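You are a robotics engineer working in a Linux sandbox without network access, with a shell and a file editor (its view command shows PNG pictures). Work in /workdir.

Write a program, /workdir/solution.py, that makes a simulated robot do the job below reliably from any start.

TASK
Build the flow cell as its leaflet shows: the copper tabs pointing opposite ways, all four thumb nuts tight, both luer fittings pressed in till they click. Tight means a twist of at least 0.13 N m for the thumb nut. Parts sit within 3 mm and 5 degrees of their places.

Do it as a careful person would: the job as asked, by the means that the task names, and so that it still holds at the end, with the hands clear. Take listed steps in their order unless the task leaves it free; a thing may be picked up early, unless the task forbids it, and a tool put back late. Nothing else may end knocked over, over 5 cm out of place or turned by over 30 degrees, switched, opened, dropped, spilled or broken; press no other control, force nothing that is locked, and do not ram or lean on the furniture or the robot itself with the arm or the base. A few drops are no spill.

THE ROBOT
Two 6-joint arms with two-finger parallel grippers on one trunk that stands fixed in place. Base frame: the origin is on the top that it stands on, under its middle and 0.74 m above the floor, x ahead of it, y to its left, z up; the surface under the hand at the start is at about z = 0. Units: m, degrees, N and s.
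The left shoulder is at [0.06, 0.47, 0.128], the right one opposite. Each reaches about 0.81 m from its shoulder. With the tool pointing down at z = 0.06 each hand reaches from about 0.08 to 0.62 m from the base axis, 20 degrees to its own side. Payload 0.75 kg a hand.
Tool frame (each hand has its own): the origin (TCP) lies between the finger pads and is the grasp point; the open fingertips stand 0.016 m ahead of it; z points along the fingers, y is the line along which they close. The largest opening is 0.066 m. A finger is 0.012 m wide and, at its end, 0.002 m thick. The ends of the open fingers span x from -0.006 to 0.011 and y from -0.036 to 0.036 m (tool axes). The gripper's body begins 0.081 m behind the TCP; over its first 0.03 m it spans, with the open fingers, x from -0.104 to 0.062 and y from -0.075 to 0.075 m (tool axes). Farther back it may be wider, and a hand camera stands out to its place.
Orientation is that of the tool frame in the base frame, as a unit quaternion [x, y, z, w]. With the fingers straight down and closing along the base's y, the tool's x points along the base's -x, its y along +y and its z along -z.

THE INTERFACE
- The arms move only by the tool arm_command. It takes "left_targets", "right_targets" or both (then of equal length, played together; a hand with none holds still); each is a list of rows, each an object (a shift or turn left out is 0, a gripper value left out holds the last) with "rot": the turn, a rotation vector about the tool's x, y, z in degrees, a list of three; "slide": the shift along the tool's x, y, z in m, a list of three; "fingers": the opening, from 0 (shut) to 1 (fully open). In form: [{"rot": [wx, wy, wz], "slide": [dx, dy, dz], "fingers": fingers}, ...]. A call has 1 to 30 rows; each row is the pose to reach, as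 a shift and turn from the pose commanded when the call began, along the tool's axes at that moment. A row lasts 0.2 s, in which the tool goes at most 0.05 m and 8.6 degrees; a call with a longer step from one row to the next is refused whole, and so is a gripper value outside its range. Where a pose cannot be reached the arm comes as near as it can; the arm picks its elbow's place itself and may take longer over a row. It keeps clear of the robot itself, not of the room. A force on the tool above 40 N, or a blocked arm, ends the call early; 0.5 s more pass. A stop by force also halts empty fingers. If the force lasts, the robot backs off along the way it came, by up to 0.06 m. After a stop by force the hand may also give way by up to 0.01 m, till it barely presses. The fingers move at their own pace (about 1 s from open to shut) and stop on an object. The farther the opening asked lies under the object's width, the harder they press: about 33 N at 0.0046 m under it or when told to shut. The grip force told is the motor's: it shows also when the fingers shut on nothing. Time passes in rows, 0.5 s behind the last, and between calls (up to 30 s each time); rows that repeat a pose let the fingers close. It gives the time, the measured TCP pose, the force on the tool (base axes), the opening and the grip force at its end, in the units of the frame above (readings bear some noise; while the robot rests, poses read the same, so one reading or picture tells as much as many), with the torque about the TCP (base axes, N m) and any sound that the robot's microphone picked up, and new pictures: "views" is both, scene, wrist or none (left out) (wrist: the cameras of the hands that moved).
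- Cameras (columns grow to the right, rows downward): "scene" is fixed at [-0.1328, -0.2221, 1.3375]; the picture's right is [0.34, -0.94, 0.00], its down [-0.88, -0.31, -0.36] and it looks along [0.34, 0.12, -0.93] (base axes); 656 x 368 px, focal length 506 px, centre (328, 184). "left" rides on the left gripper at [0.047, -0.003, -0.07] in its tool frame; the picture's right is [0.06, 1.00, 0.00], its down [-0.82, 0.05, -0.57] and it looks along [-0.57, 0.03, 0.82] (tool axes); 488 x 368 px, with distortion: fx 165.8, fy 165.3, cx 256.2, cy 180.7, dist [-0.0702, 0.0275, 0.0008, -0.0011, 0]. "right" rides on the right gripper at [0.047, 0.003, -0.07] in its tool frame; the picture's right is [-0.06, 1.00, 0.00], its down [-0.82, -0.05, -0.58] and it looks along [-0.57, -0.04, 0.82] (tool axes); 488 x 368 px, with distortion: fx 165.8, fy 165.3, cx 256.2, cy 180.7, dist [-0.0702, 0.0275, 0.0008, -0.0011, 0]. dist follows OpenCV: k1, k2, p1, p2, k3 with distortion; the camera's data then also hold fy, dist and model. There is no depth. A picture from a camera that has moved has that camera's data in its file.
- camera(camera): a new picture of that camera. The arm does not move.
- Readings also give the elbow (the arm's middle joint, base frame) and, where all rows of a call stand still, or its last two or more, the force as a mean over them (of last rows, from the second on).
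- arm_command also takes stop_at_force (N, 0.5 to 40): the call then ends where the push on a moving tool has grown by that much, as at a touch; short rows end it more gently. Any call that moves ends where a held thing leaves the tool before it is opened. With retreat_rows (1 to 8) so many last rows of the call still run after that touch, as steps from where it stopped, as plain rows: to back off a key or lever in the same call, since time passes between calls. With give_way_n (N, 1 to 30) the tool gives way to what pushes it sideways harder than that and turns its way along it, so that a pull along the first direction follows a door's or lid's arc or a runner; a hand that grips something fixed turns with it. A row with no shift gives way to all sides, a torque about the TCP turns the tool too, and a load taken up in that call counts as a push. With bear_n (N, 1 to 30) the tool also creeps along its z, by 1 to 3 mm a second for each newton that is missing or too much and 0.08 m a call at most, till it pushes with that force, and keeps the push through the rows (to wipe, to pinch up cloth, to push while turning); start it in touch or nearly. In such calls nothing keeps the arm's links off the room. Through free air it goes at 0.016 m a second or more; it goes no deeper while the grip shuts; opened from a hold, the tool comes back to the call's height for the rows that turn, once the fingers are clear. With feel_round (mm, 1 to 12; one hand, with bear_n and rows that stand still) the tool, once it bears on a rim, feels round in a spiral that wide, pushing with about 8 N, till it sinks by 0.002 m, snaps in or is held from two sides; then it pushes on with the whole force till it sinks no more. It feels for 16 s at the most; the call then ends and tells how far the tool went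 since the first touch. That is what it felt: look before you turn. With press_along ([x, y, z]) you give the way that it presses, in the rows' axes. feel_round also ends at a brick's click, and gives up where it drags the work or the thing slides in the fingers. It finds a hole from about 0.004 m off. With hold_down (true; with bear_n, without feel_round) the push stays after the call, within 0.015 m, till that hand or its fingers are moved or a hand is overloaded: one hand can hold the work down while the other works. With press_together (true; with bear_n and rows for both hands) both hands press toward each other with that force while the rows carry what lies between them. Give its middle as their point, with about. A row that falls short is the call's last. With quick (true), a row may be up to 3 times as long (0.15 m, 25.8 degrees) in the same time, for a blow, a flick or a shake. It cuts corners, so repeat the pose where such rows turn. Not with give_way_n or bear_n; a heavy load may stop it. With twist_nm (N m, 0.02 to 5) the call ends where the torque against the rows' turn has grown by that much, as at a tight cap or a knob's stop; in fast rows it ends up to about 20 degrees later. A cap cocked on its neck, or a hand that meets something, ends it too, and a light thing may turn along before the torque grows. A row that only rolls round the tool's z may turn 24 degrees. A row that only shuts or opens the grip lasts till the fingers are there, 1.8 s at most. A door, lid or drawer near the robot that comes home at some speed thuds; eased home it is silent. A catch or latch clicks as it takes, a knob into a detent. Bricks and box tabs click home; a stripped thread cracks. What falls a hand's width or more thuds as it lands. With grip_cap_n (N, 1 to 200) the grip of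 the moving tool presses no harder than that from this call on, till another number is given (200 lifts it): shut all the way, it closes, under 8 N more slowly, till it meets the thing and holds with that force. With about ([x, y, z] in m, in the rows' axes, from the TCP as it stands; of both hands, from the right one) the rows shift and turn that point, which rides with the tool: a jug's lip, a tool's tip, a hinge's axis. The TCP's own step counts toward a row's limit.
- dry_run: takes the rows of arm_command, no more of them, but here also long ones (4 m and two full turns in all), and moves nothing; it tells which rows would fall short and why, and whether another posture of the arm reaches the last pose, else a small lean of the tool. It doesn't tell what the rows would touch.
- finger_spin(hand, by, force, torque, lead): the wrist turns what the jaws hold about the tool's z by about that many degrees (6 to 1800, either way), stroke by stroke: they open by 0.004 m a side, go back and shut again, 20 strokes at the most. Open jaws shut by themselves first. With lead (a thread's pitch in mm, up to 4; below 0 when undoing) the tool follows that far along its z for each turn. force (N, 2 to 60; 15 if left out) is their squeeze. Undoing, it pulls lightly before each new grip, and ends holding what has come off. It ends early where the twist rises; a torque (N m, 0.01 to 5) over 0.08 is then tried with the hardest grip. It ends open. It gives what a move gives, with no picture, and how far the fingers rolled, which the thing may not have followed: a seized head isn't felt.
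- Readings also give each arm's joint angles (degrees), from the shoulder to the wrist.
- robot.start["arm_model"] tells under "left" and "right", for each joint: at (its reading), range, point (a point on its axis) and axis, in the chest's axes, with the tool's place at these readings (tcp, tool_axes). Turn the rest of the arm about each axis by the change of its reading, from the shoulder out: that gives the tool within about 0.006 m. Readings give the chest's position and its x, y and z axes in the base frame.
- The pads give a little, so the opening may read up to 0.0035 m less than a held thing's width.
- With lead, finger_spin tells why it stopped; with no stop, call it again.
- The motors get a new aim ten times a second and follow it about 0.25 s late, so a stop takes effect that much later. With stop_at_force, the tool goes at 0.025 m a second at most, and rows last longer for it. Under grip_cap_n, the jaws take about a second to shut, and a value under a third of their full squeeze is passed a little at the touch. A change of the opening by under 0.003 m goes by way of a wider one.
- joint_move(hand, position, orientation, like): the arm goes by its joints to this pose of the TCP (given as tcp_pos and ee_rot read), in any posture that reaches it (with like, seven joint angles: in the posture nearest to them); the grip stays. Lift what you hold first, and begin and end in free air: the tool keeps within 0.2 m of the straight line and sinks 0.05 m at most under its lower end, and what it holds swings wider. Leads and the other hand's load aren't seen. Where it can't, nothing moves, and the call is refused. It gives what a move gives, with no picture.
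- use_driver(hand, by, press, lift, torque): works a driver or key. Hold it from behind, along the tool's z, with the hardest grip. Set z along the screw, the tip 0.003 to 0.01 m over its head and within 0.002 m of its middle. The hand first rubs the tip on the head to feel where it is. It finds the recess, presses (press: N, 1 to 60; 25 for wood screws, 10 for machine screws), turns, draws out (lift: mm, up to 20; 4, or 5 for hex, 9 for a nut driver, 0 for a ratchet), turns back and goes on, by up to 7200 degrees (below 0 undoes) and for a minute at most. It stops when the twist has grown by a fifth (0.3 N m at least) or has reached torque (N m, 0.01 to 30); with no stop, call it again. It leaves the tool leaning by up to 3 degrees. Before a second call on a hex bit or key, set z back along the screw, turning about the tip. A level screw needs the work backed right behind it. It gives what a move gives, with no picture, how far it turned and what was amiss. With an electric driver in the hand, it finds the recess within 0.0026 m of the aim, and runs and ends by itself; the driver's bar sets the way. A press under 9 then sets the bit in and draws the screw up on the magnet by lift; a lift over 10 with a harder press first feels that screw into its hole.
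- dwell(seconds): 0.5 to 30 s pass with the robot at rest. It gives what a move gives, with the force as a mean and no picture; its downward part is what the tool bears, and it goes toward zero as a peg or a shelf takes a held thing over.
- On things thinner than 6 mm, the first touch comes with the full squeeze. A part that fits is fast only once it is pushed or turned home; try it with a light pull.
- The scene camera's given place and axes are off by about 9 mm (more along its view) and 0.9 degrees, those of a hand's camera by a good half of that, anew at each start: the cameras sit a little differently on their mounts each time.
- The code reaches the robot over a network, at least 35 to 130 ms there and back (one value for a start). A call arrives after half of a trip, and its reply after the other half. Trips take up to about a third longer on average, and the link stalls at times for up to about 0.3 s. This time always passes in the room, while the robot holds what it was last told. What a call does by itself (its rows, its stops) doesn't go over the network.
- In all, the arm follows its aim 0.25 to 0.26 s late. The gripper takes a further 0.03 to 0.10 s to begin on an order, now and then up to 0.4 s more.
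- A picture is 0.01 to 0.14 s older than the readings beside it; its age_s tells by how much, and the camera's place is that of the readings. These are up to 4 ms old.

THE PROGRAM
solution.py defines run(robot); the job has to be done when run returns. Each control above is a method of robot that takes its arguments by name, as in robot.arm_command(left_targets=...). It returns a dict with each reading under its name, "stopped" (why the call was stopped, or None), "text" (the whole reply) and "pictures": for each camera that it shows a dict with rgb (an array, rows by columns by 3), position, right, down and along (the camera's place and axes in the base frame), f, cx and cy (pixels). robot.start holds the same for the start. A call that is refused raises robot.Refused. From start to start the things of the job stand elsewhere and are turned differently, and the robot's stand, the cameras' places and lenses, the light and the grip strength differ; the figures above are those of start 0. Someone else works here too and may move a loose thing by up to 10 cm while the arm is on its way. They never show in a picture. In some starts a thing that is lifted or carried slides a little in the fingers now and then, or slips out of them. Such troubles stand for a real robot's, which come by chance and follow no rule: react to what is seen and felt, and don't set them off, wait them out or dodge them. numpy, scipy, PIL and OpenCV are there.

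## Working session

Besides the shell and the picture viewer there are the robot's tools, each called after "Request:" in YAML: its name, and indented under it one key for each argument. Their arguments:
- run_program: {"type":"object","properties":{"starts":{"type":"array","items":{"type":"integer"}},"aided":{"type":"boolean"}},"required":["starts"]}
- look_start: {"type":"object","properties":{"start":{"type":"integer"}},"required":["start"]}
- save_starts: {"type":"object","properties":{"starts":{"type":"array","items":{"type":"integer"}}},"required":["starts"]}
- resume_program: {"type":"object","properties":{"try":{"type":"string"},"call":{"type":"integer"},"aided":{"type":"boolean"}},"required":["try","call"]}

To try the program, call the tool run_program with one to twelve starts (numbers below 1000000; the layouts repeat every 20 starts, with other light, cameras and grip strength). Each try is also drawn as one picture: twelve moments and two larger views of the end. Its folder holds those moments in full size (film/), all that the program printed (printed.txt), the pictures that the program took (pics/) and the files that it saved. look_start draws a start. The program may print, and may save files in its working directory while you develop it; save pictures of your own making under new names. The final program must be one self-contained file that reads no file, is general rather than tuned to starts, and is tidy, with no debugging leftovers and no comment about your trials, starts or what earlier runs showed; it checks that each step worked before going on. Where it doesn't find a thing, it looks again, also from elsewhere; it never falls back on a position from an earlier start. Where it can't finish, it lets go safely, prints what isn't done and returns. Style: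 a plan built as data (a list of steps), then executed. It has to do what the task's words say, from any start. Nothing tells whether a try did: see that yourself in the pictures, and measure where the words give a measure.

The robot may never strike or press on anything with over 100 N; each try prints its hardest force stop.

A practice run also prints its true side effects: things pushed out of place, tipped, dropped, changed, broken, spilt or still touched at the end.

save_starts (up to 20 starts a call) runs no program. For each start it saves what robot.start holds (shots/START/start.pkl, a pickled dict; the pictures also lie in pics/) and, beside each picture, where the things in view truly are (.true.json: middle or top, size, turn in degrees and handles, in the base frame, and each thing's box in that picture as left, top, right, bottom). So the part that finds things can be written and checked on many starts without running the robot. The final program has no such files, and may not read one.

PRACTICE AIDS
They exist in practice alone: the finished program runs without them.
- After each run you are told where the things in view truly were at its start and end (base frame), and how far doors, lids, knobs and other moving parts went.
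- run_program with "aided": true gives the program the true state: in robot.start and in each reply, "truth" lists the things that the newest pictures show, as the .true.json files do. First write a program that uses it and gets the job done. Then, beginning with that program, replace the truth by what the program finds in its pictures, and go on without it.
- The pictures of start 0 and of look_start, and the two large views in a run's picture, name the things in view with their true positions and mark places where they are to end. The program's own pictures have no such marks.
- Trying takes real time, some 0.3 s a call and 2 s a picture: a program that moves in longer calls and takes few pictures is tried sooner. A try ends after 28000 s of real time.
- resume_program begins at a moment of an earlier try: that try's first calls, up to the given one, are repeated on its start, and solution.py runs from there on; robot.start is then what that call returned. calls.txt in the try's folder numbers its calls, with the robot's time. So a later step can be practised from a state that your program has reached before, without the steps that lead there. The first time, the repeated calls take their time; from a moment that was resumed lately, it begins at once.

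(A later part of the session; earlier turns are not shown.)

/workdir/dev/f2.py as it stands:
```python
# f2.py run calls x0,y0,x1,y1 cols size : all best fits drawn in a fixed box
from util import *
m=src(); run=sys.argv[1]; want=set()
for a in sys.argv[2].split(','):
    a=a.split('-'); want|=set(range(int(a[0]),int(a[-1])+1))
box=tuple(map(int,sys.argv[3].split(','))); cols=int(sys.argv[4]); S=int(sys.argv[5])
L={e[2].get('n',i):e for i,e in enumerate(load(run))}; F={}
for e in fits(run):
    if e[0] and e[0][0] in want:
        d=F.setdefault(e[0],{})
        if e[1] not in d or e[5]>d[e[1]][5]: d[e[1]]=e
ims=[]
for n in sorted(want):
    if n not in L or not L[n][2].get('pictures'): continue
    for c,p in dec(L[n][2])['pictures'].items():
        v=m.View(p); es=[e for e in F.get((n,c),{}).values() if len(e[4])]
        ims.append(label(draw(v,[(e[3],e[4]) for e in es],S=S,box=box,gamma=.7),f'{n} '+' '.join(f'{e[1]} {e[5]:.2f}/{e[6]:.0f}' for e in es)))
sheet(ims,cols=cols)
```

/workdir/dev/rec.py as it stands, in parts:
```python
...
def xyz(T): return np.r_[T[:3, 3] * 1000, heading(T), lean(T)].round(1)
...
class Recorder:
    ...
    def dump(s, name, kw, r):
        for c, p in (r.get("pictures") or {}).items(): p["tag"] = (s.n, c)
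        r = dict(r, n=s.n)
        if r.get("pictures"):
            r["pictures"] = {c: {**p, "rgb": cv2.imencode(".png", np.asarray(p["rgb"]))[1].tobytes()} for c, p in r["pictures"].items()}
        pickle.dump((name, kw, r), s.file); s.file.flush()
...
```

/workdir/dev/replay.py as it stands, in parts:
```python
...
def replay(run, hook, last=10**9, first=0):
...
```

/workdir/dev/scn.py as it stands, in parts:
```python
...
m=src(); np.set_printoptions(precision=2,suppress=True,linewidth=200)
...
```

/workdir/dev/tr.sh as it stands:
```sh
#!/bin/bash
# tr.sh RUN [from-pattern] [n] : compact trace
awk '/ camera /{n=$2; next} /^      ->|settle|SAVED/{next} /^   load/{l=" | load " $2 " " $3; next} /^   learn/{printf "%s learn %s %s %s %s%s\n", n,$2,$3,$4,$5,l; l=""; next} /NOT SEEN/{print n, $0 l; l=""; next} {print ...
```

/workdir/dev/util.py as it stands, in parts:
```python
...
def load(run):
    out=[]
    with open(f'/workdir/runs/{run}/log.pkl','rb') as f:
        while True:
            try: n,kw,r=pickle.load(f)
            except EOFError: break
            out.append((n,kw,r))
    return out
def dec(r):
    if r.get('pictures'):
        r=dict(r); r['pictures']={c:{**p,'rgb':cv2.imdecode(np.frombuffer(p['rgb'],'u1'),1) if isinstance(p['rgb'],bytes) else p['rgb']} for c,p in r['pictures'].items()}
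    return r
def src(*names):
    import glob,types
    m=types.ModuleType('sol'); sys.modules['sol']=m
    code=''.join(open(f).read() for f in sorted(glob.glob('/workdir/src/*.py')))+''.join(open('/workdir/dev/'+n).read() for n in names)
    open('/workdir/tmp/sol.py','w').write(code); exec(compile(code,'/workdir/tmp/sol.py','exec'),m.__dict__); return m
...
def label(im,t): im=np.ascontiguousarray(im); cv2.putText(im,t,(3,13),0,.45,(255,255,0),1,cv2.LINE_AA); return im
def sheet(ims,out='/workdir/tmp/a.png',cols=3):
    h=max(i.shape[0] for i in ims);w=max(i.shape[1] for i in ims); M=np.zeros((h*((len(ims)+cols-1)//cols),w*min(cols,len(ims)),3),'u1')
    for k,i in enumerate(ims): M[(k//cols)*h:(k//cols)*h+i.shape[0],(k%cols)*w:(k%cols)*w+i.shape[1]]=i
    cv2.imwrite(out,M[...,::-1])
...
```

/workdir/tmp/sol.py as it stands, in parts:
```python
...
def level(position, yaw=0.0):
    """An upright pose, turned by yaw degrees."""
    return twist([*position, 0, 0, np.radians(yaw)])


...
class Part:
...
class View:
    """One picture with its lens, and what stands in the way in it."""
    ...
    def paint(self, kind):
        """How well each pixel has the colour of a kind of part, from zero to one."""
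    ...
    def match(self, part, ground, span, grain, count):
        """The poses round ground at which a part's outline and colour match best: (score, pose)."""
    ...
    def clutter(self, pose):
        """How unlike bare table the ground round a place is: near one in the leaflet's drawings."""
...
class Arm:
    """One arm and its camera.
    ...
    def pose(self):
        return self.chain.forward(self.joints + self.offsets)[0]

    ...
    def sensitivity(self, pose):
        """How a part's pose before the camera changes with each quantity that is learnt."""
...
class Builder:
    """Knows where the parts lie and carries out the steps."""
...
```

```bash
cd /workdir/dev && cat > v1.py <<'E'
from util import *
run=sys.argv[1]; want=[int(x) for x in sys.argv[2].split(',')]
L={e[2].get('n',i):e for i,e in enumerate(load(run))}; ims=[]
for n in want:
    for c,p in dec(L[n][2]).get('pictures',{}).items(): ims.append(label(np.ascontiguousarray(p['rgb']),f'{n} {c}'))
sheet(ims,cols=int(sys.argv[3]) if len(sys.argv)>3 else 3)
E
grep -n "camera" ../runs/025_start49/trace.txt | awk '$3>=439 && $3<=475 {printf "%s ", $3}'; python3 v1.py 025_start49 441,443,445,461,463,465,467,469,471
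```

```text
439 441 443 445 447 449 451 453 455 457 459 461 464 466 468 470 472 473 475 
```

View /workdir/tmp/a.png

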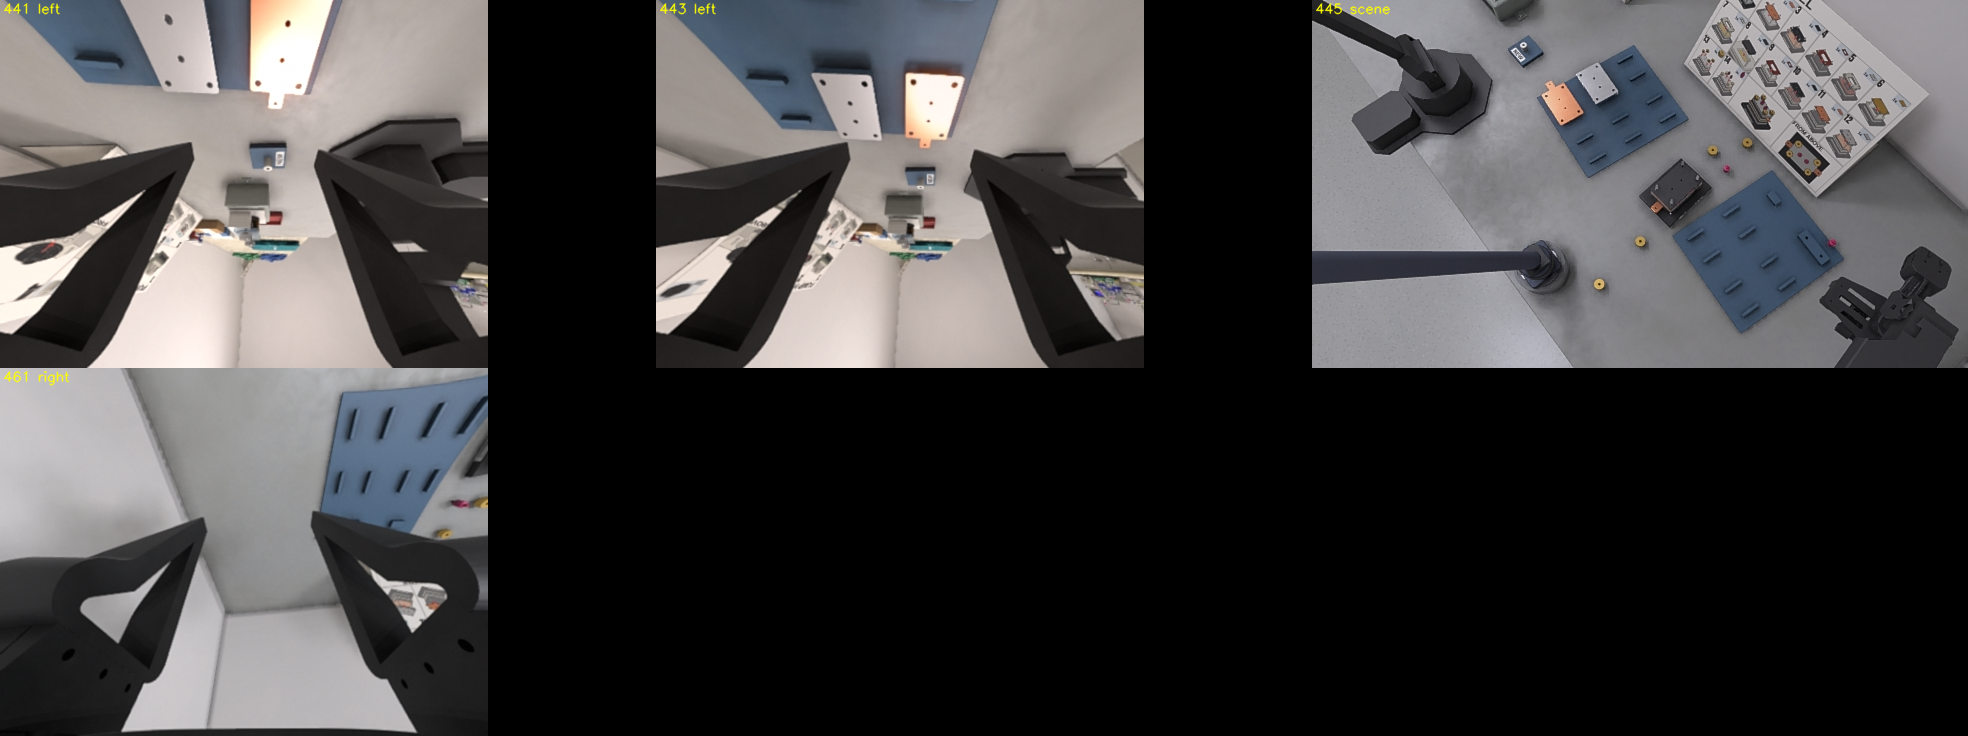

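```bash
cd /workdir/dev && cat > r4.py <<'E'
from replay import *
def hook(m):
    g=m.Builder.spot
    look=m.Arm.look
    def look2(s):
        s.last=look(s); return s.last
    m.Arm.look=look2
    def spot(s,arm,part):
        r=g(s,arm,part); v=arm.last
        for k in ([part.kind] if part.kind in m.ROUND else m.PLATES):
            ground=m.level((*part.pose[:2,3],0 if k in m.ROUND else m.REST_HEIGHT))
            print(m.R.i,k,[(round(float(sc),2),m.xyz(p)[[0,1,3]].round().astype(int).tolist(), round(float(v.clutter(p)),2)) for sc,p in v.match(m.Part(k,ground),ground,0.15,2.5e-3*(1 if k in m.PLATES else .55),3)])
        del arm.last
        return r
    m.Builder.spot=spot
replay(sys.argv[1],hook,int(sys.argv[3]),int(sys.argv[2]))
E
python3 r4.py 025_start49 439 444; cd ..; bash dev/tr.sh 025_start41 | awk '/STEP put_on 0 attempt 0/{c=1} /STEP put_on 0 attempt 1/{c=0} /STEP put_on 3 attempt 0/{c=1} /STEP run_down 3/{c=0} c' | grep -v truth | cut -c1-200 | head -90
```

```text
441 copper [(0.32, [249, 266, 84], 1.0), (0.23, [252, 303, 89], 0.01), (0.16, [159, 436, -146], 0.37)]
441 graphite [(0.29, [124, 388, 47], 0.19), (0.22, [266, 423, 93], 0.24), (0.18, [152, 400, 40], 0.87)]
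441 gasket [(0.24, [342, 260, 80], 0.34), (0.21, [249, 266, 80], 1.0), (0.16, [296, 266, 80], 0.56)]
441 frame [(0.25, [336, 256, 80], 0.36), (0.21, [296, 280, 87], 0.22), (0.21, [282, 430, 67], 0.01)]
441 membrane [(0.21, [252, 266, 87], 1.0), (0.21, [342, 260, 80], 0.34), (0.16, [164, 433, 27], 0.0)]
441 end plate [(0.49, [336, 256, 80], 0.36), (0.32, [252, 263, 80], 1.0), (0.32, [342, 286, 80], 0.0)]
443 copper [(0.39, [249, 266, 84], 1.0), (0.2, [342, 260, 84], 0.13), (0.19, [404, 330, 84], 0.0)]
443 graphite [(0.22, [266, 408, 93], 0.61), (0.22, [264, 370, 173], 0.11), (0.22, [339, 258, 80], 0.17)]
443 gasket [(0.2, [249, 266, 80], 1.0), (0.18, [342, 260, 80], 0.14), (0.16, [252, 190, 173], 0.06)]
443 frame [(0.38, [339, 256, 80], 0.14), (0.23, [276, 430, 13], 0.13), (0.21, [256, 303, 80], 0.0)]
443 membrane [(0.28, [249, 266, 80], 1.0), (0.23, [342, 260, 80], 0.14), (0.2, [406, 330, 87], 0.0)]
443 end plate [(0.61, [336, 256, 80], 0.17), (0.47, [252, 256, 80], 0.94), (0.39, [334, 226, 80], 1.0)]
STEP put_on 0 attempt 0 call 619
 candidate nut 0.85 [ 334.8 -172.6 0. -0. 0. ]
 candidate nut 0.84 [ 410.6 -174.3 0. -0. 0. ]
 candidate nut 0.84 [ 381. -109.9 0. -0. 0. ]
 candidate nut 0.84 [ 481.6 -161.1 0. -0. 0. ]
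 candidate nut 0.49 [ 572.4 -284.8 0. -0. 0. ]
CHOICE nut right 0.02 tilt 0 [ 410.6 -174.3 0. -0. 0. ] call 621
 spot nut [ 410.6 -174.3 0. -0. 0. ] [(np.float32(0.91), array([ 399.6, -189.4, -0. ])), (np.float32(0.87), array([ 373.5, -123.4, -0. ])), (np.float32(0.86), array([ 469.8, -178.4, -0. ])),
623 learn nut 0.99 1.0 innov
CHOICE nut right 0.02 tilt 0 [ 401.2 -188.8 -0.2 -0. 0. ] call 623
625 NOT SEEN nut 0.0 1.0
TROUBLE put_on 0 the nut doesn't show from near by
STEP put_on 3 attempt 0 call 818
CHOICE nut right 0.38 tilt 10 [ 334.8 -172.6 0. -0. 0. ] call 818
 spot nut [ 334.8 -172.6 0. -0. 0. ] []
 spot nut [ 334.8 -172.6 0. -0. 0. ] []
 candidate nut 0.62 [ 334.8 -172.6 0. -0. 0. ]
 candidate nut 0.49 [ 572.4 -284.8 0. -0. 0. ]
 candidate nut 0.48 [ 607. -289.8 0. -0. 0. ]
 candidate nut 0.48 [633.4 37. 0. -0. 0. ]
 candidate nut 0.45 [ 572.4 -230.4 0. -0. 0. ]
CHOICE nut right 0.38 tilt 10 [ 334.8 -172.6 0. -0. 0. ] call 826
 spot nut [ 334.8 -172.6 0. -0. 0. ] []
 spot nut [ 334.8 -172.6 0. -0. 0. ] []
 candidate nut 0.42 [ 334.8 -172.6 0. -0. 0. ]
 candidate nut 0.49 [ 607. -289.8 0. -0. 0. ]
 candidate nut 0.48 [633.4 37. 0. -0. 0. ]
 candidate nut 0.48 [ 572.4 -284.8 0. -0. 0. ]
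 candidate nut 0.46 [ 572.4 -230.4 0. -0. 0. ]
 candidate nut 0.41 [ 326.5 -188.9 0. -0. 0. ]
 candidate nut 0.48 [ 328.6 -187.5 0. -0. 0. ]
 candidate nut 0.49 [ 566.2 -256.8 0. -0. 0. ]
 candidate nut 0.52 [ 584.2 -297.7 0. -0. 0. ]
CHOICE nut right 0.22 tilt 10 [ 584.2 -297.7 0. -0. 0. ] call 842
 spot nut [ 584.2 -297.7 0. -0. 0. ] []
 spot nut [ 584.2 -297.7 0. -0. 0. ] [(np.float32(0.62), array([ 595.2, -290.8, -0. ])), (np.float32(0.47), array([ 596.6, -222.1, -0. ]))]
846 learn nut 0.73 1.0 innov
CHOICE nut right 0.26 tilt 10 [ 596. -290.4 -0. -0. 0. ] call 846
849 NOT SEEN nut 0.4 0.76
TROUBLE put_on 3 the nut doesn't show from near by
STEP put_on 3 attempt 1 call 850
CHOICE nut right 0.26 tilt 10 [ 596. -290.4 -0. -0. 0. ] call 850
 spot nut [ 596. -290.4 -0. -0. 0. ] [(np.float32(0.51), array([ 607. , -293.1, -0. ]))]
852 NOT SEEN nut 0.67 1.0
 spot nut [ 596. -290.4 -0. -0. 0. ] [(np.float32(0.6), array([ 626.2, -283.5, -0. ])), (np.float32(0.48), array([ 627.6, -214.8, -0. ]))]
854 learn nut 0.7 1.0 innov
CHOICE nut right 0.43 tilt 20 [ 625.3 -283.7 -0. 0. 0. ] call 854
 # 856 arm_command stopped in row 5 (right hand): the force on the tool passed its limit at 58 N (the readings are from after the stop); the commanded pose is now the measured one
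857 NOT SEEN nut 0.2 1.0
TROUBLE put_on 3 the nut doesn't show from near by
STEP put_on 3 attempt 2 call 858
CHOICE nut right 0.43 tilt 20 [ 625.3 -283.7 -0. 0. 0. ] call 858
 spot nut [ 625.3 -283.7 -0. 0. 0. ] []
 spot nut [ 625.3 -283.7 -0. 0. 0. ] [(np.float32(0.61), array([ 621.2, -278.2, -0. ]))]
862 NOT SEEN nut 0.68 1.0
 candidate nut 0.42 [ 334.8 -172.6 0. -0. 0. ]
 candidate nut 0.27 [ 633.4 -278.2 0. -0. 0. ]
 candidate nut 0.27 [ 598.8 -274.9 0. -0. 0. ]
 candidate nut 0.45 [ 598.8 -218.8 0. -0. 0. ]
 candidate nut 0.43 [ 326.5 -188.9 0. -0. 0. ]
 candidate nut 0.48 [ 328.6 -187.5 0. -0. 0. ]
 candidate nut 0.32 [ 615.6 -286.1 0. -0. 0. ]
 candidate nut 0.09 [ 323.7 -159. 0. -0. 0. ]
TROUBLE put_on 3 no nut is to be seen
STEP put_on 3 attempt 3 call 886
 candidate nut 0.82 [ 334.8 -172.6 0. -0. 0. ]
 candidate nut 0.47 [ 633.4 -278.2 0. -0. 0. ]
 candidate nut 0.46 [ 598.8 -274.9 0. -0. 0. ]
 candidate nut 0.45 [ 598.8 -218.8 0. -0. 0. ]
CHOICE nut right 0.38 tilt 10 [ 334.8 -172.6 0. -0. 0. ] call 888
 spot nut [ 334.8 -172.6 0. -0. 0. ] []
 spot nut [ 334.8 -172.6 0. -0. 0. ] []
 candidate nut 0.62 [ 334.8 -172.6 0. -0. 0. ]
 candidate nut 0.48 [ 633.4 -278.2 0. -0. 0. ]
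 candidate nut 0.47 [ 598.8 -274.9 0. -0. 0. ]
CHOICE nut right 0.38 tilt 10 [ 334.8 -172.6 0. -0. 0. ] call 896
 spot nut [ 334.8 -172.6 0. -0. 0. ] []
 spot nut [ 334.8 -172.6 0. -0. 0. ] []
 candidate nut 0.42 [ 334.8 -172.6 0. -0. 0. ]
 candidate nut 0.47 [ 633.4 -278.2 0. -0. 0. ]
 candidate nut 0.47 [ 598.8 -274.9 0. -0. 0. ]
 candidate nut 0.42 [ 326.5 -188.9 0. -0. 0. ]
 candidate nut 0.48 [ 328.6 -187.5 0. -0. 0. ]
 candidate nut 0.54 [ 615.6 -287.8 0. -0. 0. ]
CHOICE nut right 0.42 tilt 20 [ 615.6 -287.8 0. -0. 0. ] call 912
 spot nut [ 615.6 -287.8 0. -0. 0. ] []
 spot nut [ 615.6 -287.8 0. -0. 0. ] [(np.float32(0.58), array([ 623.8, -276.8, -0. ]))]
916 learn nut 0.74 1.0 innov
CHOICE nut right 0.42 tilt 20 [ 621.8 -277.6 0. -0. 0. ] call 916
 # 918 arm_command stopped in row 4 (right hand): the force on the tool passed its limit at 54 N (the readings are from after the stop); the commanded pose is now the measured one
```

```bash
cd /workdir/dev && python3 v1.py 025_start41 623,625,822,824,828,830 3; grep -n "camera" ../runs/025_start41/trace.txt | awk '$3>=818 && $3<=850 {printf "%s ", $3}'; python3 r4.py 025_start41 818 825
```

```text
821 823 826 829 831 834 836 838 840 842 844 846 849 850 821 nut [(0.36, [326, -188, 0], 0.01), (0.2, [269, -173, 0], 1.0), (0.18, [267, -219, 0], 0.9)]
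823 nut [(0.36, [335, -192, 0], 0.0), (0.35, [240, -192, 0], 0.23), (0.23, [269, -173, 0], 1.0)]
```

View /workdir/tmp/a.png

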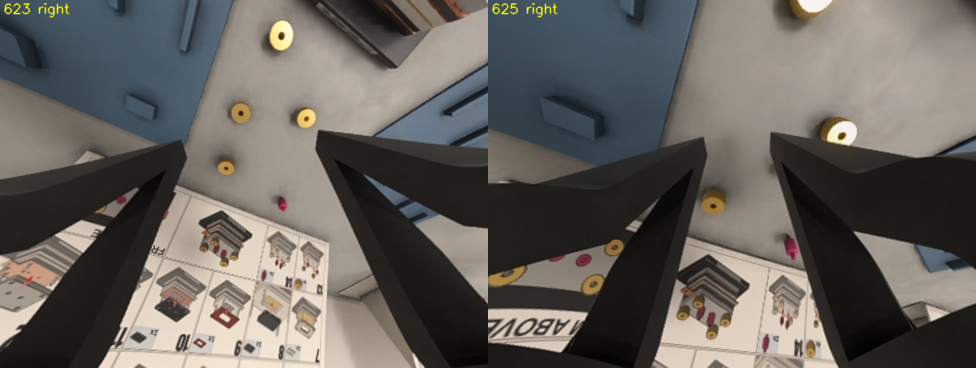

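```bash
cd /workdir/dev && python3 v1.py 025_start41 821,823,836,838 2; cd ..; bash dev/tr.sh 025_start43 | awk '/STEP press_in 1 attempt 0/{c=1} c' | grep -v truth | cut -c1-170 | head -24
```

```text
STEP press_in 1 attempt 0 call 783
CHOICE luer right 0.13 tilt 0 [ 433.8 -241.9 0. -0. 0. ] call 783
 spot luer [ 433.8 -241.9 0. -0. 0. ] [(np.float32(0.69), array([ 429.6, -263.9, -0. ]))]
785 NOT SEEN luer 0.66 1.0
 spot luer [ 433.8 -241.9 0. -0. 0. ] [(np.float32(0.7), array([ 425.5, -265.3, -0. ]))]
787 NOT SEEN luer 0.64 1.0
CHOICE luer left 0.95 tilt 35 [621.8 109.6 0. -0. 0. ] call 787
 spot luer [621.8 109.6 0. -0. 0. ] [(np.float32(0.46), array([648. , 20.2, -0. ]))]
790 NOT SEEN luer 0.58 1.0
 spot luer [621.8 109.6 0. -0. 0. ] []
 candidate luer 0.4 [ 433.8 -241.9 0. -0. 0. ]
 candidate luer 0.44 [ 425.4 -264.9 0. -0. 0. ]
 candidate luer 0.49 [ 425.9 -258.5 0. -0. 0. ]
 candidate luer 0.45 [ 432.3 -271.4 0. -0. 0. ]
 candidate luer 0.51 [ 415. -284.4 0. -0. 0. ]
CHOICE luer right 0.13 tilt 0 [ 415. -284.4 0. -0. 0. ] call 804
 spot luer [ 415. -284.4 0. -0. 0. ] [(np.float32(0.68), array([ 427.4, -266.5, -0. ]))]
806 NOT SEEN luer 0.67 1.0
 spot luer [ 415. -284.4 0. -0. 0. ] [(np.float32(0.64), array([ 423.3, -269.2, -0. ]))]
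808 learn luer 0.77 1.0 innov
CHOICE luer right 0.13 tilt 0 [ 426.3 -267.7 -0.1 -0. 0. ] call 808
811 NOT SEEN luer 0.64 1.0
TROUBLE press_in 1 the luer doesn't show from near by
STEP press_in 1 attempt 1 call 812
```

View /workdir/tmp/a.png

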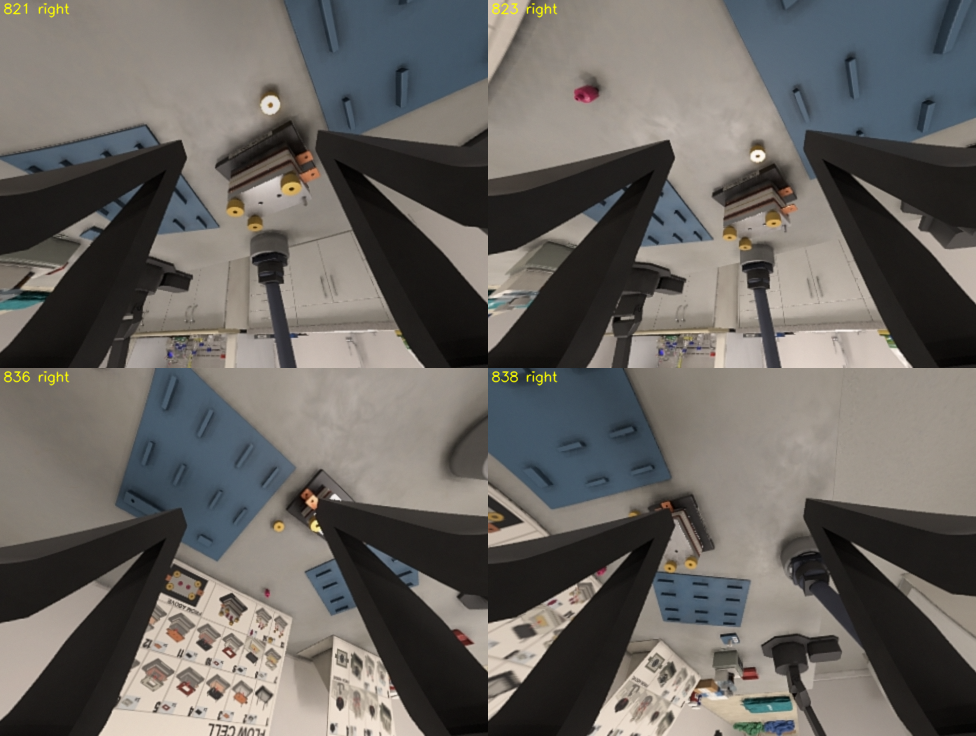

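```bash
cd /workdir/dev && mkdir -p ../tmp/ds && cat > dump.py <<'E'
from replay import *
import zlib
run=sys.argv[1]; out=open(f'/workdir/tmp/ds/{run}.pkl','wb')
def hook(m):
    def V(v): return dict(tag=v.tag,pose=v.pose.copy(),clear=zlib.compress(v.clear.astype('u1').tobytes()),covers=list(v.covers))
    def P(p): return (p.kind,p.pose.copy(),[(q.kind,q.pose.copy()) for q in p.fitted] if hasattr(p,'fitted') else None)
    def put(*a): pickle.dump(a,out); out.flush()
    rec,beh,gl=m.View.recognise,m.Arm.behold,m.Arm.glimpse
    def recognise(s,kind,middle,span,grain):
        put('rec',V(s),kind,np.array(middle),span,grain); return rec(s,kind,middle,span,grain)
    def behold(s,view,part,pose,least=0.7):
        sl=s.sensitivity(pose); put('beh',V(view),P(part),pose.copy(),sl@s.doubt@sl.T,least,s.pose); return beh(s,view,part,pose,least)
    def glimpse(s,view,part):
        sl=s.sensitivity(part.pose); put('gl',V(view),P(part),sl@s.doubt@sl.T,s.pose,s.load and (s.load.kind,s.hold)); return gl(s,view,part)
    m.View.recognise,m.Arm.behold,m.Arm.glimpse=recognise,behold,glimpse
replay(run,hook)
E
ls ../runs | grep 025_ | OMP_NUM_THREADS=1 OPENBLAS_NUM_THREADS=1 nohup xargs -P2 -n1 python3 dump.py > ../tmp/dump.out 2>&1 &
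sleep 2; cd /workdir/dev; python3 f2.py 025_start43 785,787,806,811 170,40,330,160 4 480
```

```text
(no output)
```

View /workdir/tmp/a.png

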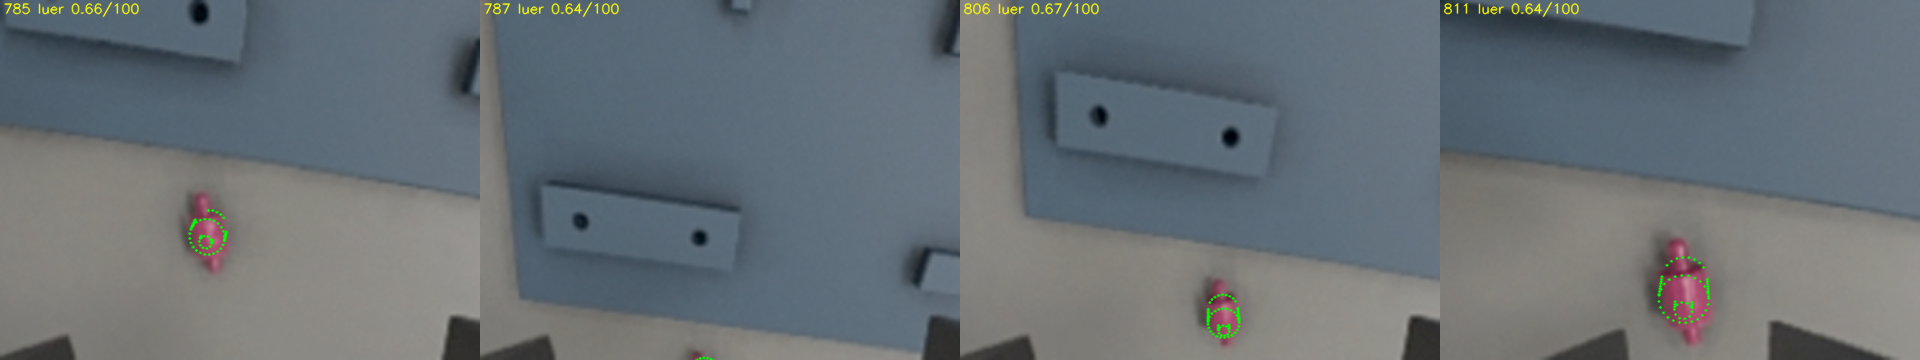

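```bash
cd /workdir/dev && cat > t5.py <<'E'
from util import *
for run in sys.argv[2:]:
    last={}; print(run)
    for i,(n,kw,r) in enumerate(load(run)):
        tr=r.get('truth')
        if not tr: continue
        for t in (tr['things'] if isinstance(tr,dict) else tr):
            if sys.argv[1] in t['name']:
                key=(tuple(np.round(np.array(t['centre'])/.012).astype(int)),t['tilt']>20)
                if key not in last and (t['centre'][2]<.03): print('  ',r['n'],t['centre'],t['tilt'],t['yaw'])
                last[key]=1
E
python3 t5.py luer $(ls ../runs | grep 025_); python3 - <<'E'
import json,glob
for s in range(20):
    f=f'/workdir/shots/{s}/pics/000_scene.true.json'
    try: tr=json.load(open(f))
    except Exception as e: print(s,e); continue
    print(s,[(t['centre'],t['tilt']) for t in (tr['things'] if isinstance(tr,dict) else tr) if 'luer' in t['name']])
E
```

```text
025_start41
   3 [0.484, -0.065, 0.015] 0 59.0
   8 [0.283, -0.506, 0.015] 0 -169.0
025_start43
   177 [0.433, -0.254, 0.006] 90 -55.0
   419 [0.493, -0.24, 0.015] 0 -25.0
   920 [0.443, -0.249, 0.027] 113 -89.0
   922 [0.427, -0.271, 0.007] 90 121.0
025_start46
025_start47
   8 [0.444, -0.358, 0.02] 0 -87.0
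   158 [0.497, -0.244, 0.015] 0 16.0
025_start49
   3 [0.476, -0.327, 0.02] 0 71.0
   5 [0.423, -0.076, 0.015] 0 -130.0
025_start50
   313 [0.4, -0.147, 0.02] 0 -17.0
   313 [0.126, -0.24, 0.015] 0 113.0
025_start52
   99 [0.498, -0.43, 0.02] 0 -70.0
   357 [0.159, -0.254, 0.015] 0 20.0
025_start54
   3 [0.279, -0.181, 0.015] 0 30.0
025_start55
   213 [0.141, -0.106, 0.015] 0 -15.0
   213 [0.458, -0.527, 0.015] 0 153.0
025_start56
   235 [0.301, -0.416, 0.015] 0 -27.0
   385 [0.444, 0.077, 0.015] 0 71.0
025_start57
   5 [0.464, -0.322, 0.015] 0 -25.0
025_start59
   8 [0.5, -0.373, 0.015] 0 54.0
   355 [0.332, -0.244, 0.02] 0 -33.0
0 []
1 []
2 []
3 []
4 []
5 []
6 []
7 []
8 []
9 []
10 []
11 []
12 []
13 []
14 []
15 []
16 []
17 []
18 []
19 []
```

```bash
cd /workdir/dev && ls ../runs/025_start43 | grep -v state; ls ../runs/025_start43/film | head -20; python3 - <<'E'
from util import *
L=load('025_start43'); ims=[]
for n,kw,r in L:
    if r.get('pictures') and 'scene' in r['pictures'] and len(ims)<8:
        p=dec(r)['pictures']['scene']; m=np.array([0.44,-0.25,0.01])-p['position']; u=p['cx']+p['f']*np.dot(m,p['right'])/np.dot(m,p['along']); v=p['cy']+p['f']*np.dot(m,p['down'])/np.dot(m,p['along'])
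        u,v=int(u),int(v); ims.append(label(cv2.resize(p['rgb'][v-45:v+45,u-45:u+45],None,fx=5,fy=5,interpolation=cv2.INTER_CUBIC),str(r['n'])))
sheet(ims,cols=4)
E
```

```text
calls.txt
film
film.png
fits.pkl
log.pkl
pics
printed.txt
solution.py
trace.txt
00_0s.png
01_83s.png
02_190s.png
03_300s.png
04_510s.png
05_774s.png
06_1011s.png
07_1388s.png
08_1642s.png
09_1681s.png
10_1790s.png
11_1810s.png
```

View /workdir/tmp/a.png

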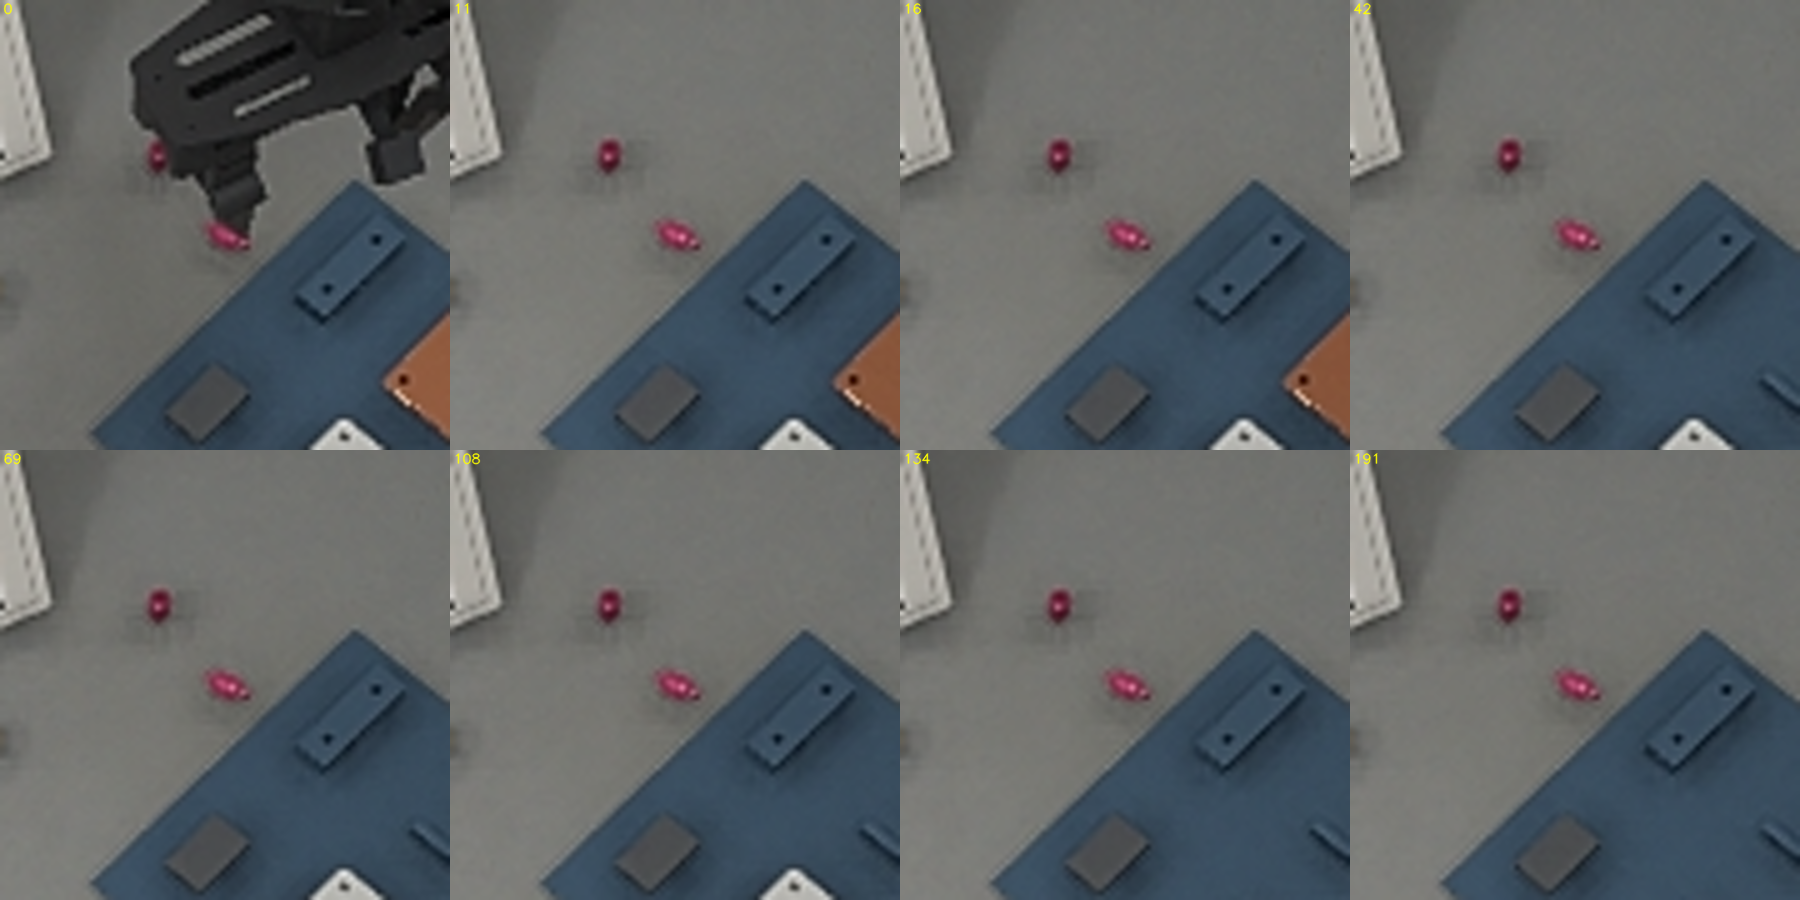

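```bash
cd /workdir/dev && ls ../shots | wc -l; ls ../shots | tr '\n' ' '; cat > t6.py <<'E'
from util import *
m=src(); ims=[]
for lay in range(20):
    cands=[]
    for s in (lay,lay+20,lay+40):
        f=f'/workdir/shots/{s}/start.pkl'
        if not os.path.exists(f): continue
        v=m.View(pickle.load(open(f,'rb'))['pictures']['scene'])
        P=v.paint('luer'); n,lab,st,c=cv2.connectedComponentsWithStats((P>.5).astype('u1'))
        got=[]
        for i in range(1,n):
            if st[i,4]<12: continue
            ray=v.pose[:3,:3]@np.r_[(c[i]-v.centre)/v.focal,1]; p=v.pose[:3,3]+ray*(0.012-v.pose[2,3])/ray[2]
            if p[0]<.58 and v.clutter(m.level((*p[:2],0)))<.5:
                u,w=c[i].astype(int); im=cv2.copyMakeBorder(v.rgb,20,20,20,20,0)[w:w+40,u:u+40]
                got.append(label(cv2.resize(im,None,fx=4,fy=4,interpolation=cv2.INTER_CUBIC),f'{s}:{p[0]:.2f},{p[1]:.2f}'))
        if len(got)>len(cands): cands=got
    ims+=(cands+[np.zeros((160,160,3),'u1')]*3)[:3]
sheet(ims,cols=12)
E
python3 t6.py
```

```text
20
0 1 10 11 12 13 14 15 16 17 18 19 2 3 4 5 6 7 8 9 
```

View /workdir/tmp/a.png

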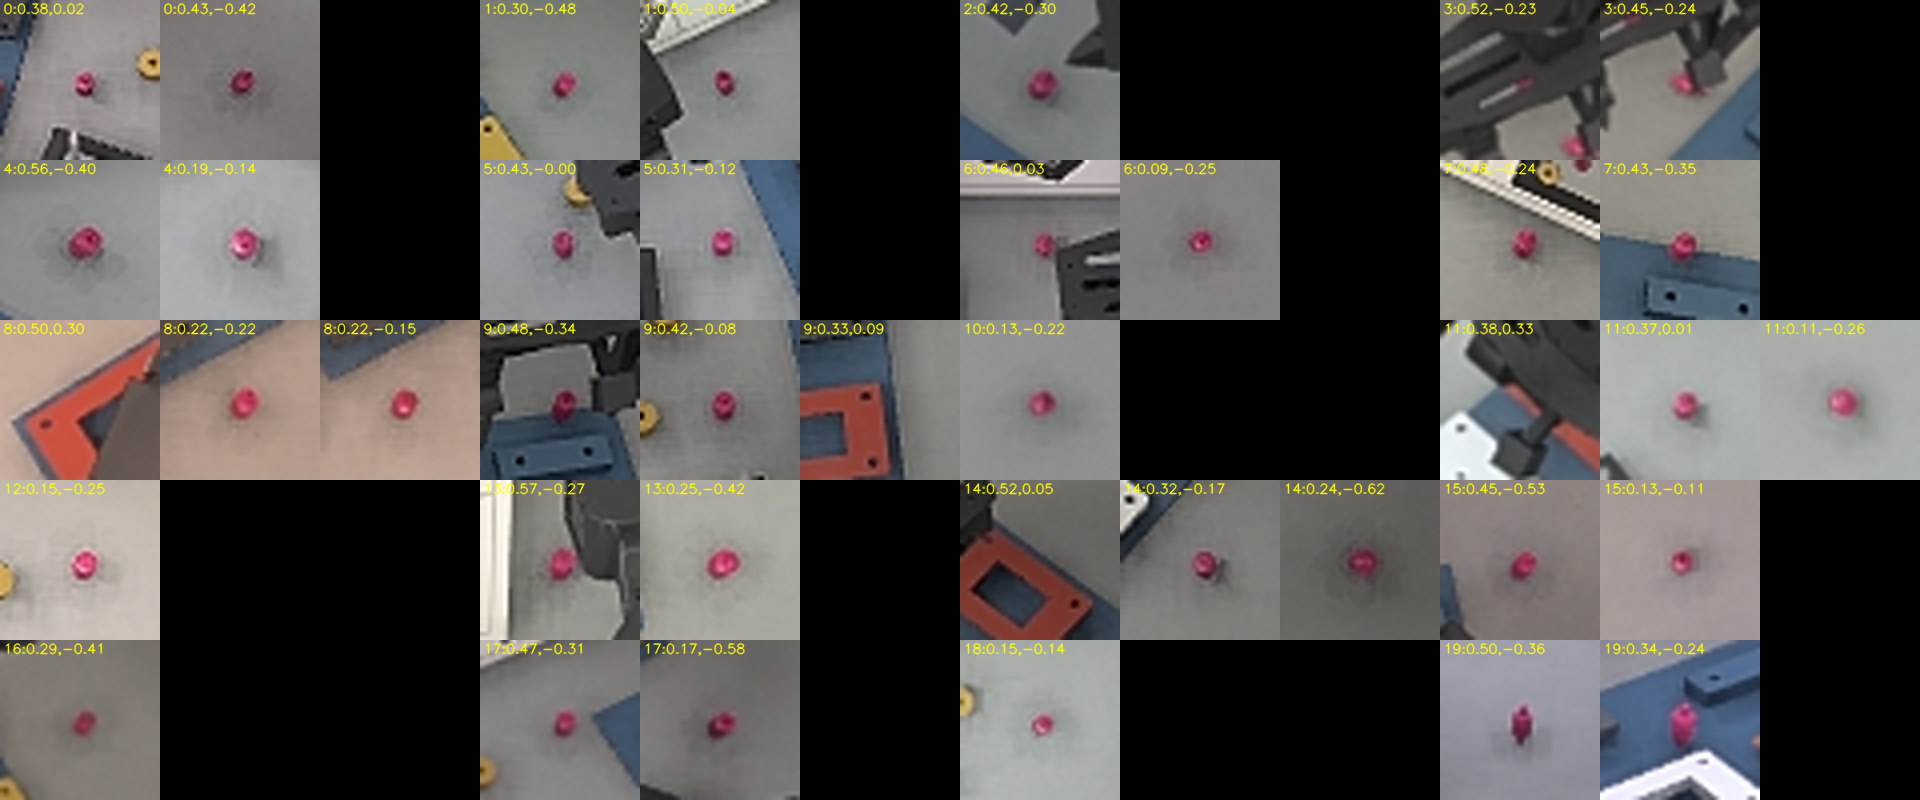

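```bash
cd /workdir && for s in 41 43 52 59; do echo == $s; grep -h "   tighten" runs/025_start$s/trace.txt | tr -s ' ' | cut -c1-220; done; grep -h "stroke" runs/025_start59/trace.txt | tr -s ' ' | head -17; ls -la tmp/ds; cat tmp/dump.out; python3 - <<'E'
import pickle
s=pickle.load(open('/workdir/shots/0/start.pkl','rb')); print(s['arm_model']['right']['range'])
E
```

```text
== 41
 tighten 0 8 [0 0 6 4 4 7 5 1 3 2 4 5 6 2 6 3 6 1] 2.2 0.0198
 tighten 0 5 [ 0 0 7 8 6 7 10 6 8 6 10 8 10 7 10 4 8 10 7 4 11 5 5 7 5 2 6 10 4 0 8 8 6 6 5 4 7 10 6 9 4 5 4] 0.3 0.0197
 tighten 0 7 [ 0 0 4 5 6 9 -1 9 3 4 5 6 7 9 9 3 6 8 12 17 15 18 11 5 16 21 22] 0.3 0.0192
 tighten 1 6 [ 0 0 14 16 15 20 21 23] 1.3 0.0194
 tighten 2 8 [ 0 0 14 10 15 15 20 20] 2.0 0.0197
 tighten 3 7 [ 0 0 3 8 11 8 11 15 21 22] 1.2 0.0192
== 43
 tighten 0 7 [ 0 0 13 11 16 13 19 26] 1.4 0.0192
 tighten 1 7 [ 0 0 12 15 16 19 18 24] 0.2 0.0191
 tighten 2 8 [ 0 0 12 16 20 16 26] 0.3 0.0196
 tighten 3 5 [ 0 0 13 17 19 19 16 26] 1.1 0.0193
== 52
 tighten 0 9 [ 0 0 2 0 9 6 9 8 10] 2.3 0.0192
 tighten 0 7 [ 0 0 5 14 12 11 13 14 15 14 14 19 34] 1.0 0.0196
 tighten 1 7 [ 0 0 12 11 12 15 9 9 11 16 16 22 21] 1.2 0.0199
 tighten 2 9 [ 0 0 2 2 6 5 12 11 15 14 13 16] 2.1 0.0192
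 tighten 2 8 [ 0 0 17 25 26] 0.0 0.0193
 tighten 3 9 [ 0 0 14 15 18 22 22] 0.8 0.0193
== 59
 tighten 0 7 [0 0 4 1 5 3 1 2 3 5 8 1 1 5] 2.0 0.0193
 tighten 0 8 [ 0 0 4 5 7 0 0 4 0 5 2 4 4 0 3 5 1 4 0 1 2 -2 5 7 -1 7 12 10 16 19 22 24] 2.3 0.0196
 tighten 1 9 [ 0 0 15 23 24] 0.1 0.0197
 tighten 2 7 [ 0 0 13 11 14 14 21 24] 0.2 0.0195
 tighten 3 9 [ 0 0 20 16 7 10 17 19 24] 1.3 0.0192
 stroke 0 134 T 0.12 w 0.0197 [ 0.4 -0.1 -0.5] [36.2 21.7 90.5]
 stroke 1 134 T 0.11 w 0.0194 [ 0.8 -0.4 -0.8] [36. 21.7 87.4]
 stroke 2 134 T 0.1 w 0.0194 [ 1. -0.4 -0.6] [35.6 21.7 86.2]
 stroke 3 134 T 0.07 w 0.0194 [-0.9 0.6 -0.5] [37.1 22.1 85.7]
 stroke 4 134 T 0.09 w 0.0196 [-0.6 0.8 -0.4] [37.1 22.2 84.5]
 stroke 5 134 T 0.12 w 0.0193 [-1.5 0.5 -0.4] [37.1 22.5 85.3]
 stroke 6 134 T 0.11 w 0.0192 [-1.1 0.2 -0.2] [37.1 22.2 84.8]
 stroke 7 -110 T -0.11 w 0.0195 [-0.8 0. -0.3] [36.5 22.7 84.6]
 stroke 0 134 T 0.08 w 0.0192 [ 0.3 -0.1 -0.8] [-36. -20.2 91.9]
 stroke 1 134 T 0.07 w 0.0193 [ 0.3 -0.3 -0.4] [-36. -20.2 87.8]
 stroke 2 134 T 0.04 w 0.0194 [ 0.1 -0. -0.5] [-35.8 -20.1 87.1]
 stroke 3 134 T 0.1 w 0.0195 [ 1.8 -3.1 -0.7] [-39.1 -19.5 85.1]
 stroke 4 134 T 0.07 w 0.0194 [-0.3 0.3 -0.4] [-36.6 -19.5 85.5]
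 stroke 5 134 T 0.08 w 0.0195 [ 0.9 -0.7 -0.5] [-37.9 -19.6 85.3]
 stroke 6 134 T 0.06 w 0.0195 [-0.8 0.5 -0.3] [-36.4 -19.4 85. ]
 stroke 7 127 T -0.25 w 0.0193 [-4.2 2.3 -0.4] [-35.5 -17.6 85.2]
 stroke 0 135 T 0.05 w 0.0194 [-0.9 0.5 -0.8] [ 37. -20.6 92. ]
total 1272
drwxr-xr-x 2 agent agent   4096 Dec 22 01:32 .
drwxr-xr-x 5 agent agent   4096 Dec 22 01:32 ..
-rw-r--r-- 1 agent agent 786372 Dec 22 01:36 025_start41.pkl
-rw-r--r-- 1 agent agent 498108 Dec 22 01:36 025_start43.pkl
[[-175.0, 175.0], [-104.0, 70.0], [0.0, 0.0], [2.0, 178.0], [-175.0, 175.0], [-105.0, 126.0], [-175.0, 175.0]]
```

```bash
cd /workdir && bash dev/tr.sh 025_start43 | awk '/STEP press_in 0 attempt 0/{c=1} c' | grep -E "learn|NOT SEEN|STEP|at grip|width" | cut -c1-70 | awk '{printf "%s; ", $0}' | cut -c1-3000
```

```text
STEP press_in 0 attempt 0 call 751; 755 learn luer 0.86 1.0 innov; 757 learn luer 0.87 1.0 innov; 761 learn luer 0.93 1.0 innov;  at grip [-0.4 -0.6 -1.7 0.1 -0.1 -0.1] 2.7;  width 0.0115 33.2; 770 learn cell 0.94 1.0 innov | load 0.82 0.44; 772 learn cell 0.96 0.69 innov | load 0.85 0.45; 774 learn end plate 0.78 0.2 | load 0.79 0.42; 776 learn end plate 0.88 0.11 | load 0.85 0.42; 778 learn end plate 0.54 0.11 | load 0.76 0.5; STEP press_in 1 attempt 0 call 783; 785 NOT SEEN luer 0.66 1.0; 787 NOT SEEN luer 0.64 1.0; 790 NOT SEEN luer 0.58 1.0; 806 NOT SEEN luer 0.67 1.0; 808 learn luer 0.77 1.0 innov; 811 NOT SEEN luer 0.64 1.0; STEP press_in 1 attempt 1 call 812; 814 learn luer 0.75 1.0 innov; 816 NOT SEEN luer 0.63 1.0; STEP press_in 1 attempt 2 call 817; 819 learn luer 0.71 1.0 innov; 821 learn luer 0.72 1.0 innov;  at grip [ 0.1 0. 0.8 0.1 -0.1 -0.2] 2.7;  width 0.0111 33.0; STEP press_in 1 attempt 3 call 827; STEP press_in 1 attempt 4 call 851; 855 NOT SEEN luer 0.65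 1.0; 857 NOT SEEN luer 0.66 1.0; 871 NOT SEEN luer 0.7 1.0; 873 learn luer 0.85 1.0 innov; 876 learn luer 0.78 1.0 innov;  at grip [ 0.2 -0.5 -0.6 0.2 0. -0.3] 1.8;  width 0.0113 33.3; 885 learn cell 0.92 1.0 innov | load 0.54 0.53; 887 learn cell 0.95 0.75 innov | load 0.44 0.87; 889 learn end plate 0.96 0.28 | load 0.47 0.87; 892 learn end plate 0.83 0.24 | load 0.54 0.82; 894 learn end plate 0.53 0.25 | load 0.61 0.77; 897 learn end plate 0.86 0.27 | load 0.67 0.87; 900 learn end plate 1.0 0.27 | load 0.67 0.88; 903 learn end plate 1.0 0.28 | load 0.63 0.9; STEP press_in 1 attempt 5 call 922; 924 learn luer 0.72 1.0 innov; 926 NOT SEEN luer 0.64 1.0; 
```

```bash
cd /workdir/dev && cat > v2.py <<'E'
from util import *
run=sys.argv[1]; want=[int(x) for x in sys.argv[2].split(',')]; x0,y0,x1,y1=map(int,sys.argv[3].split(',')); S=float(sys.argv[5])
L={e[2].get('n',i):e for i,e in enumerate(load(run))}; ims=[]
for n in want:
    for c,p in dec(L[n][2]).get('pictures',{}).items(): ims.append(label(cv2.resize(p['rgb'][y0:y1,x0:x1],None,fx=S,fy=S,interpolation=cv2.INTER_CUBIC),f'{n} {c}'))
sheet(ims,cols=int(sys.argv[4]))
E
python3 v2.py 025_start43 761,770,814,821,876,885,887,926 200,85,300,185 4 4.8
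```

```text
(no output)
```

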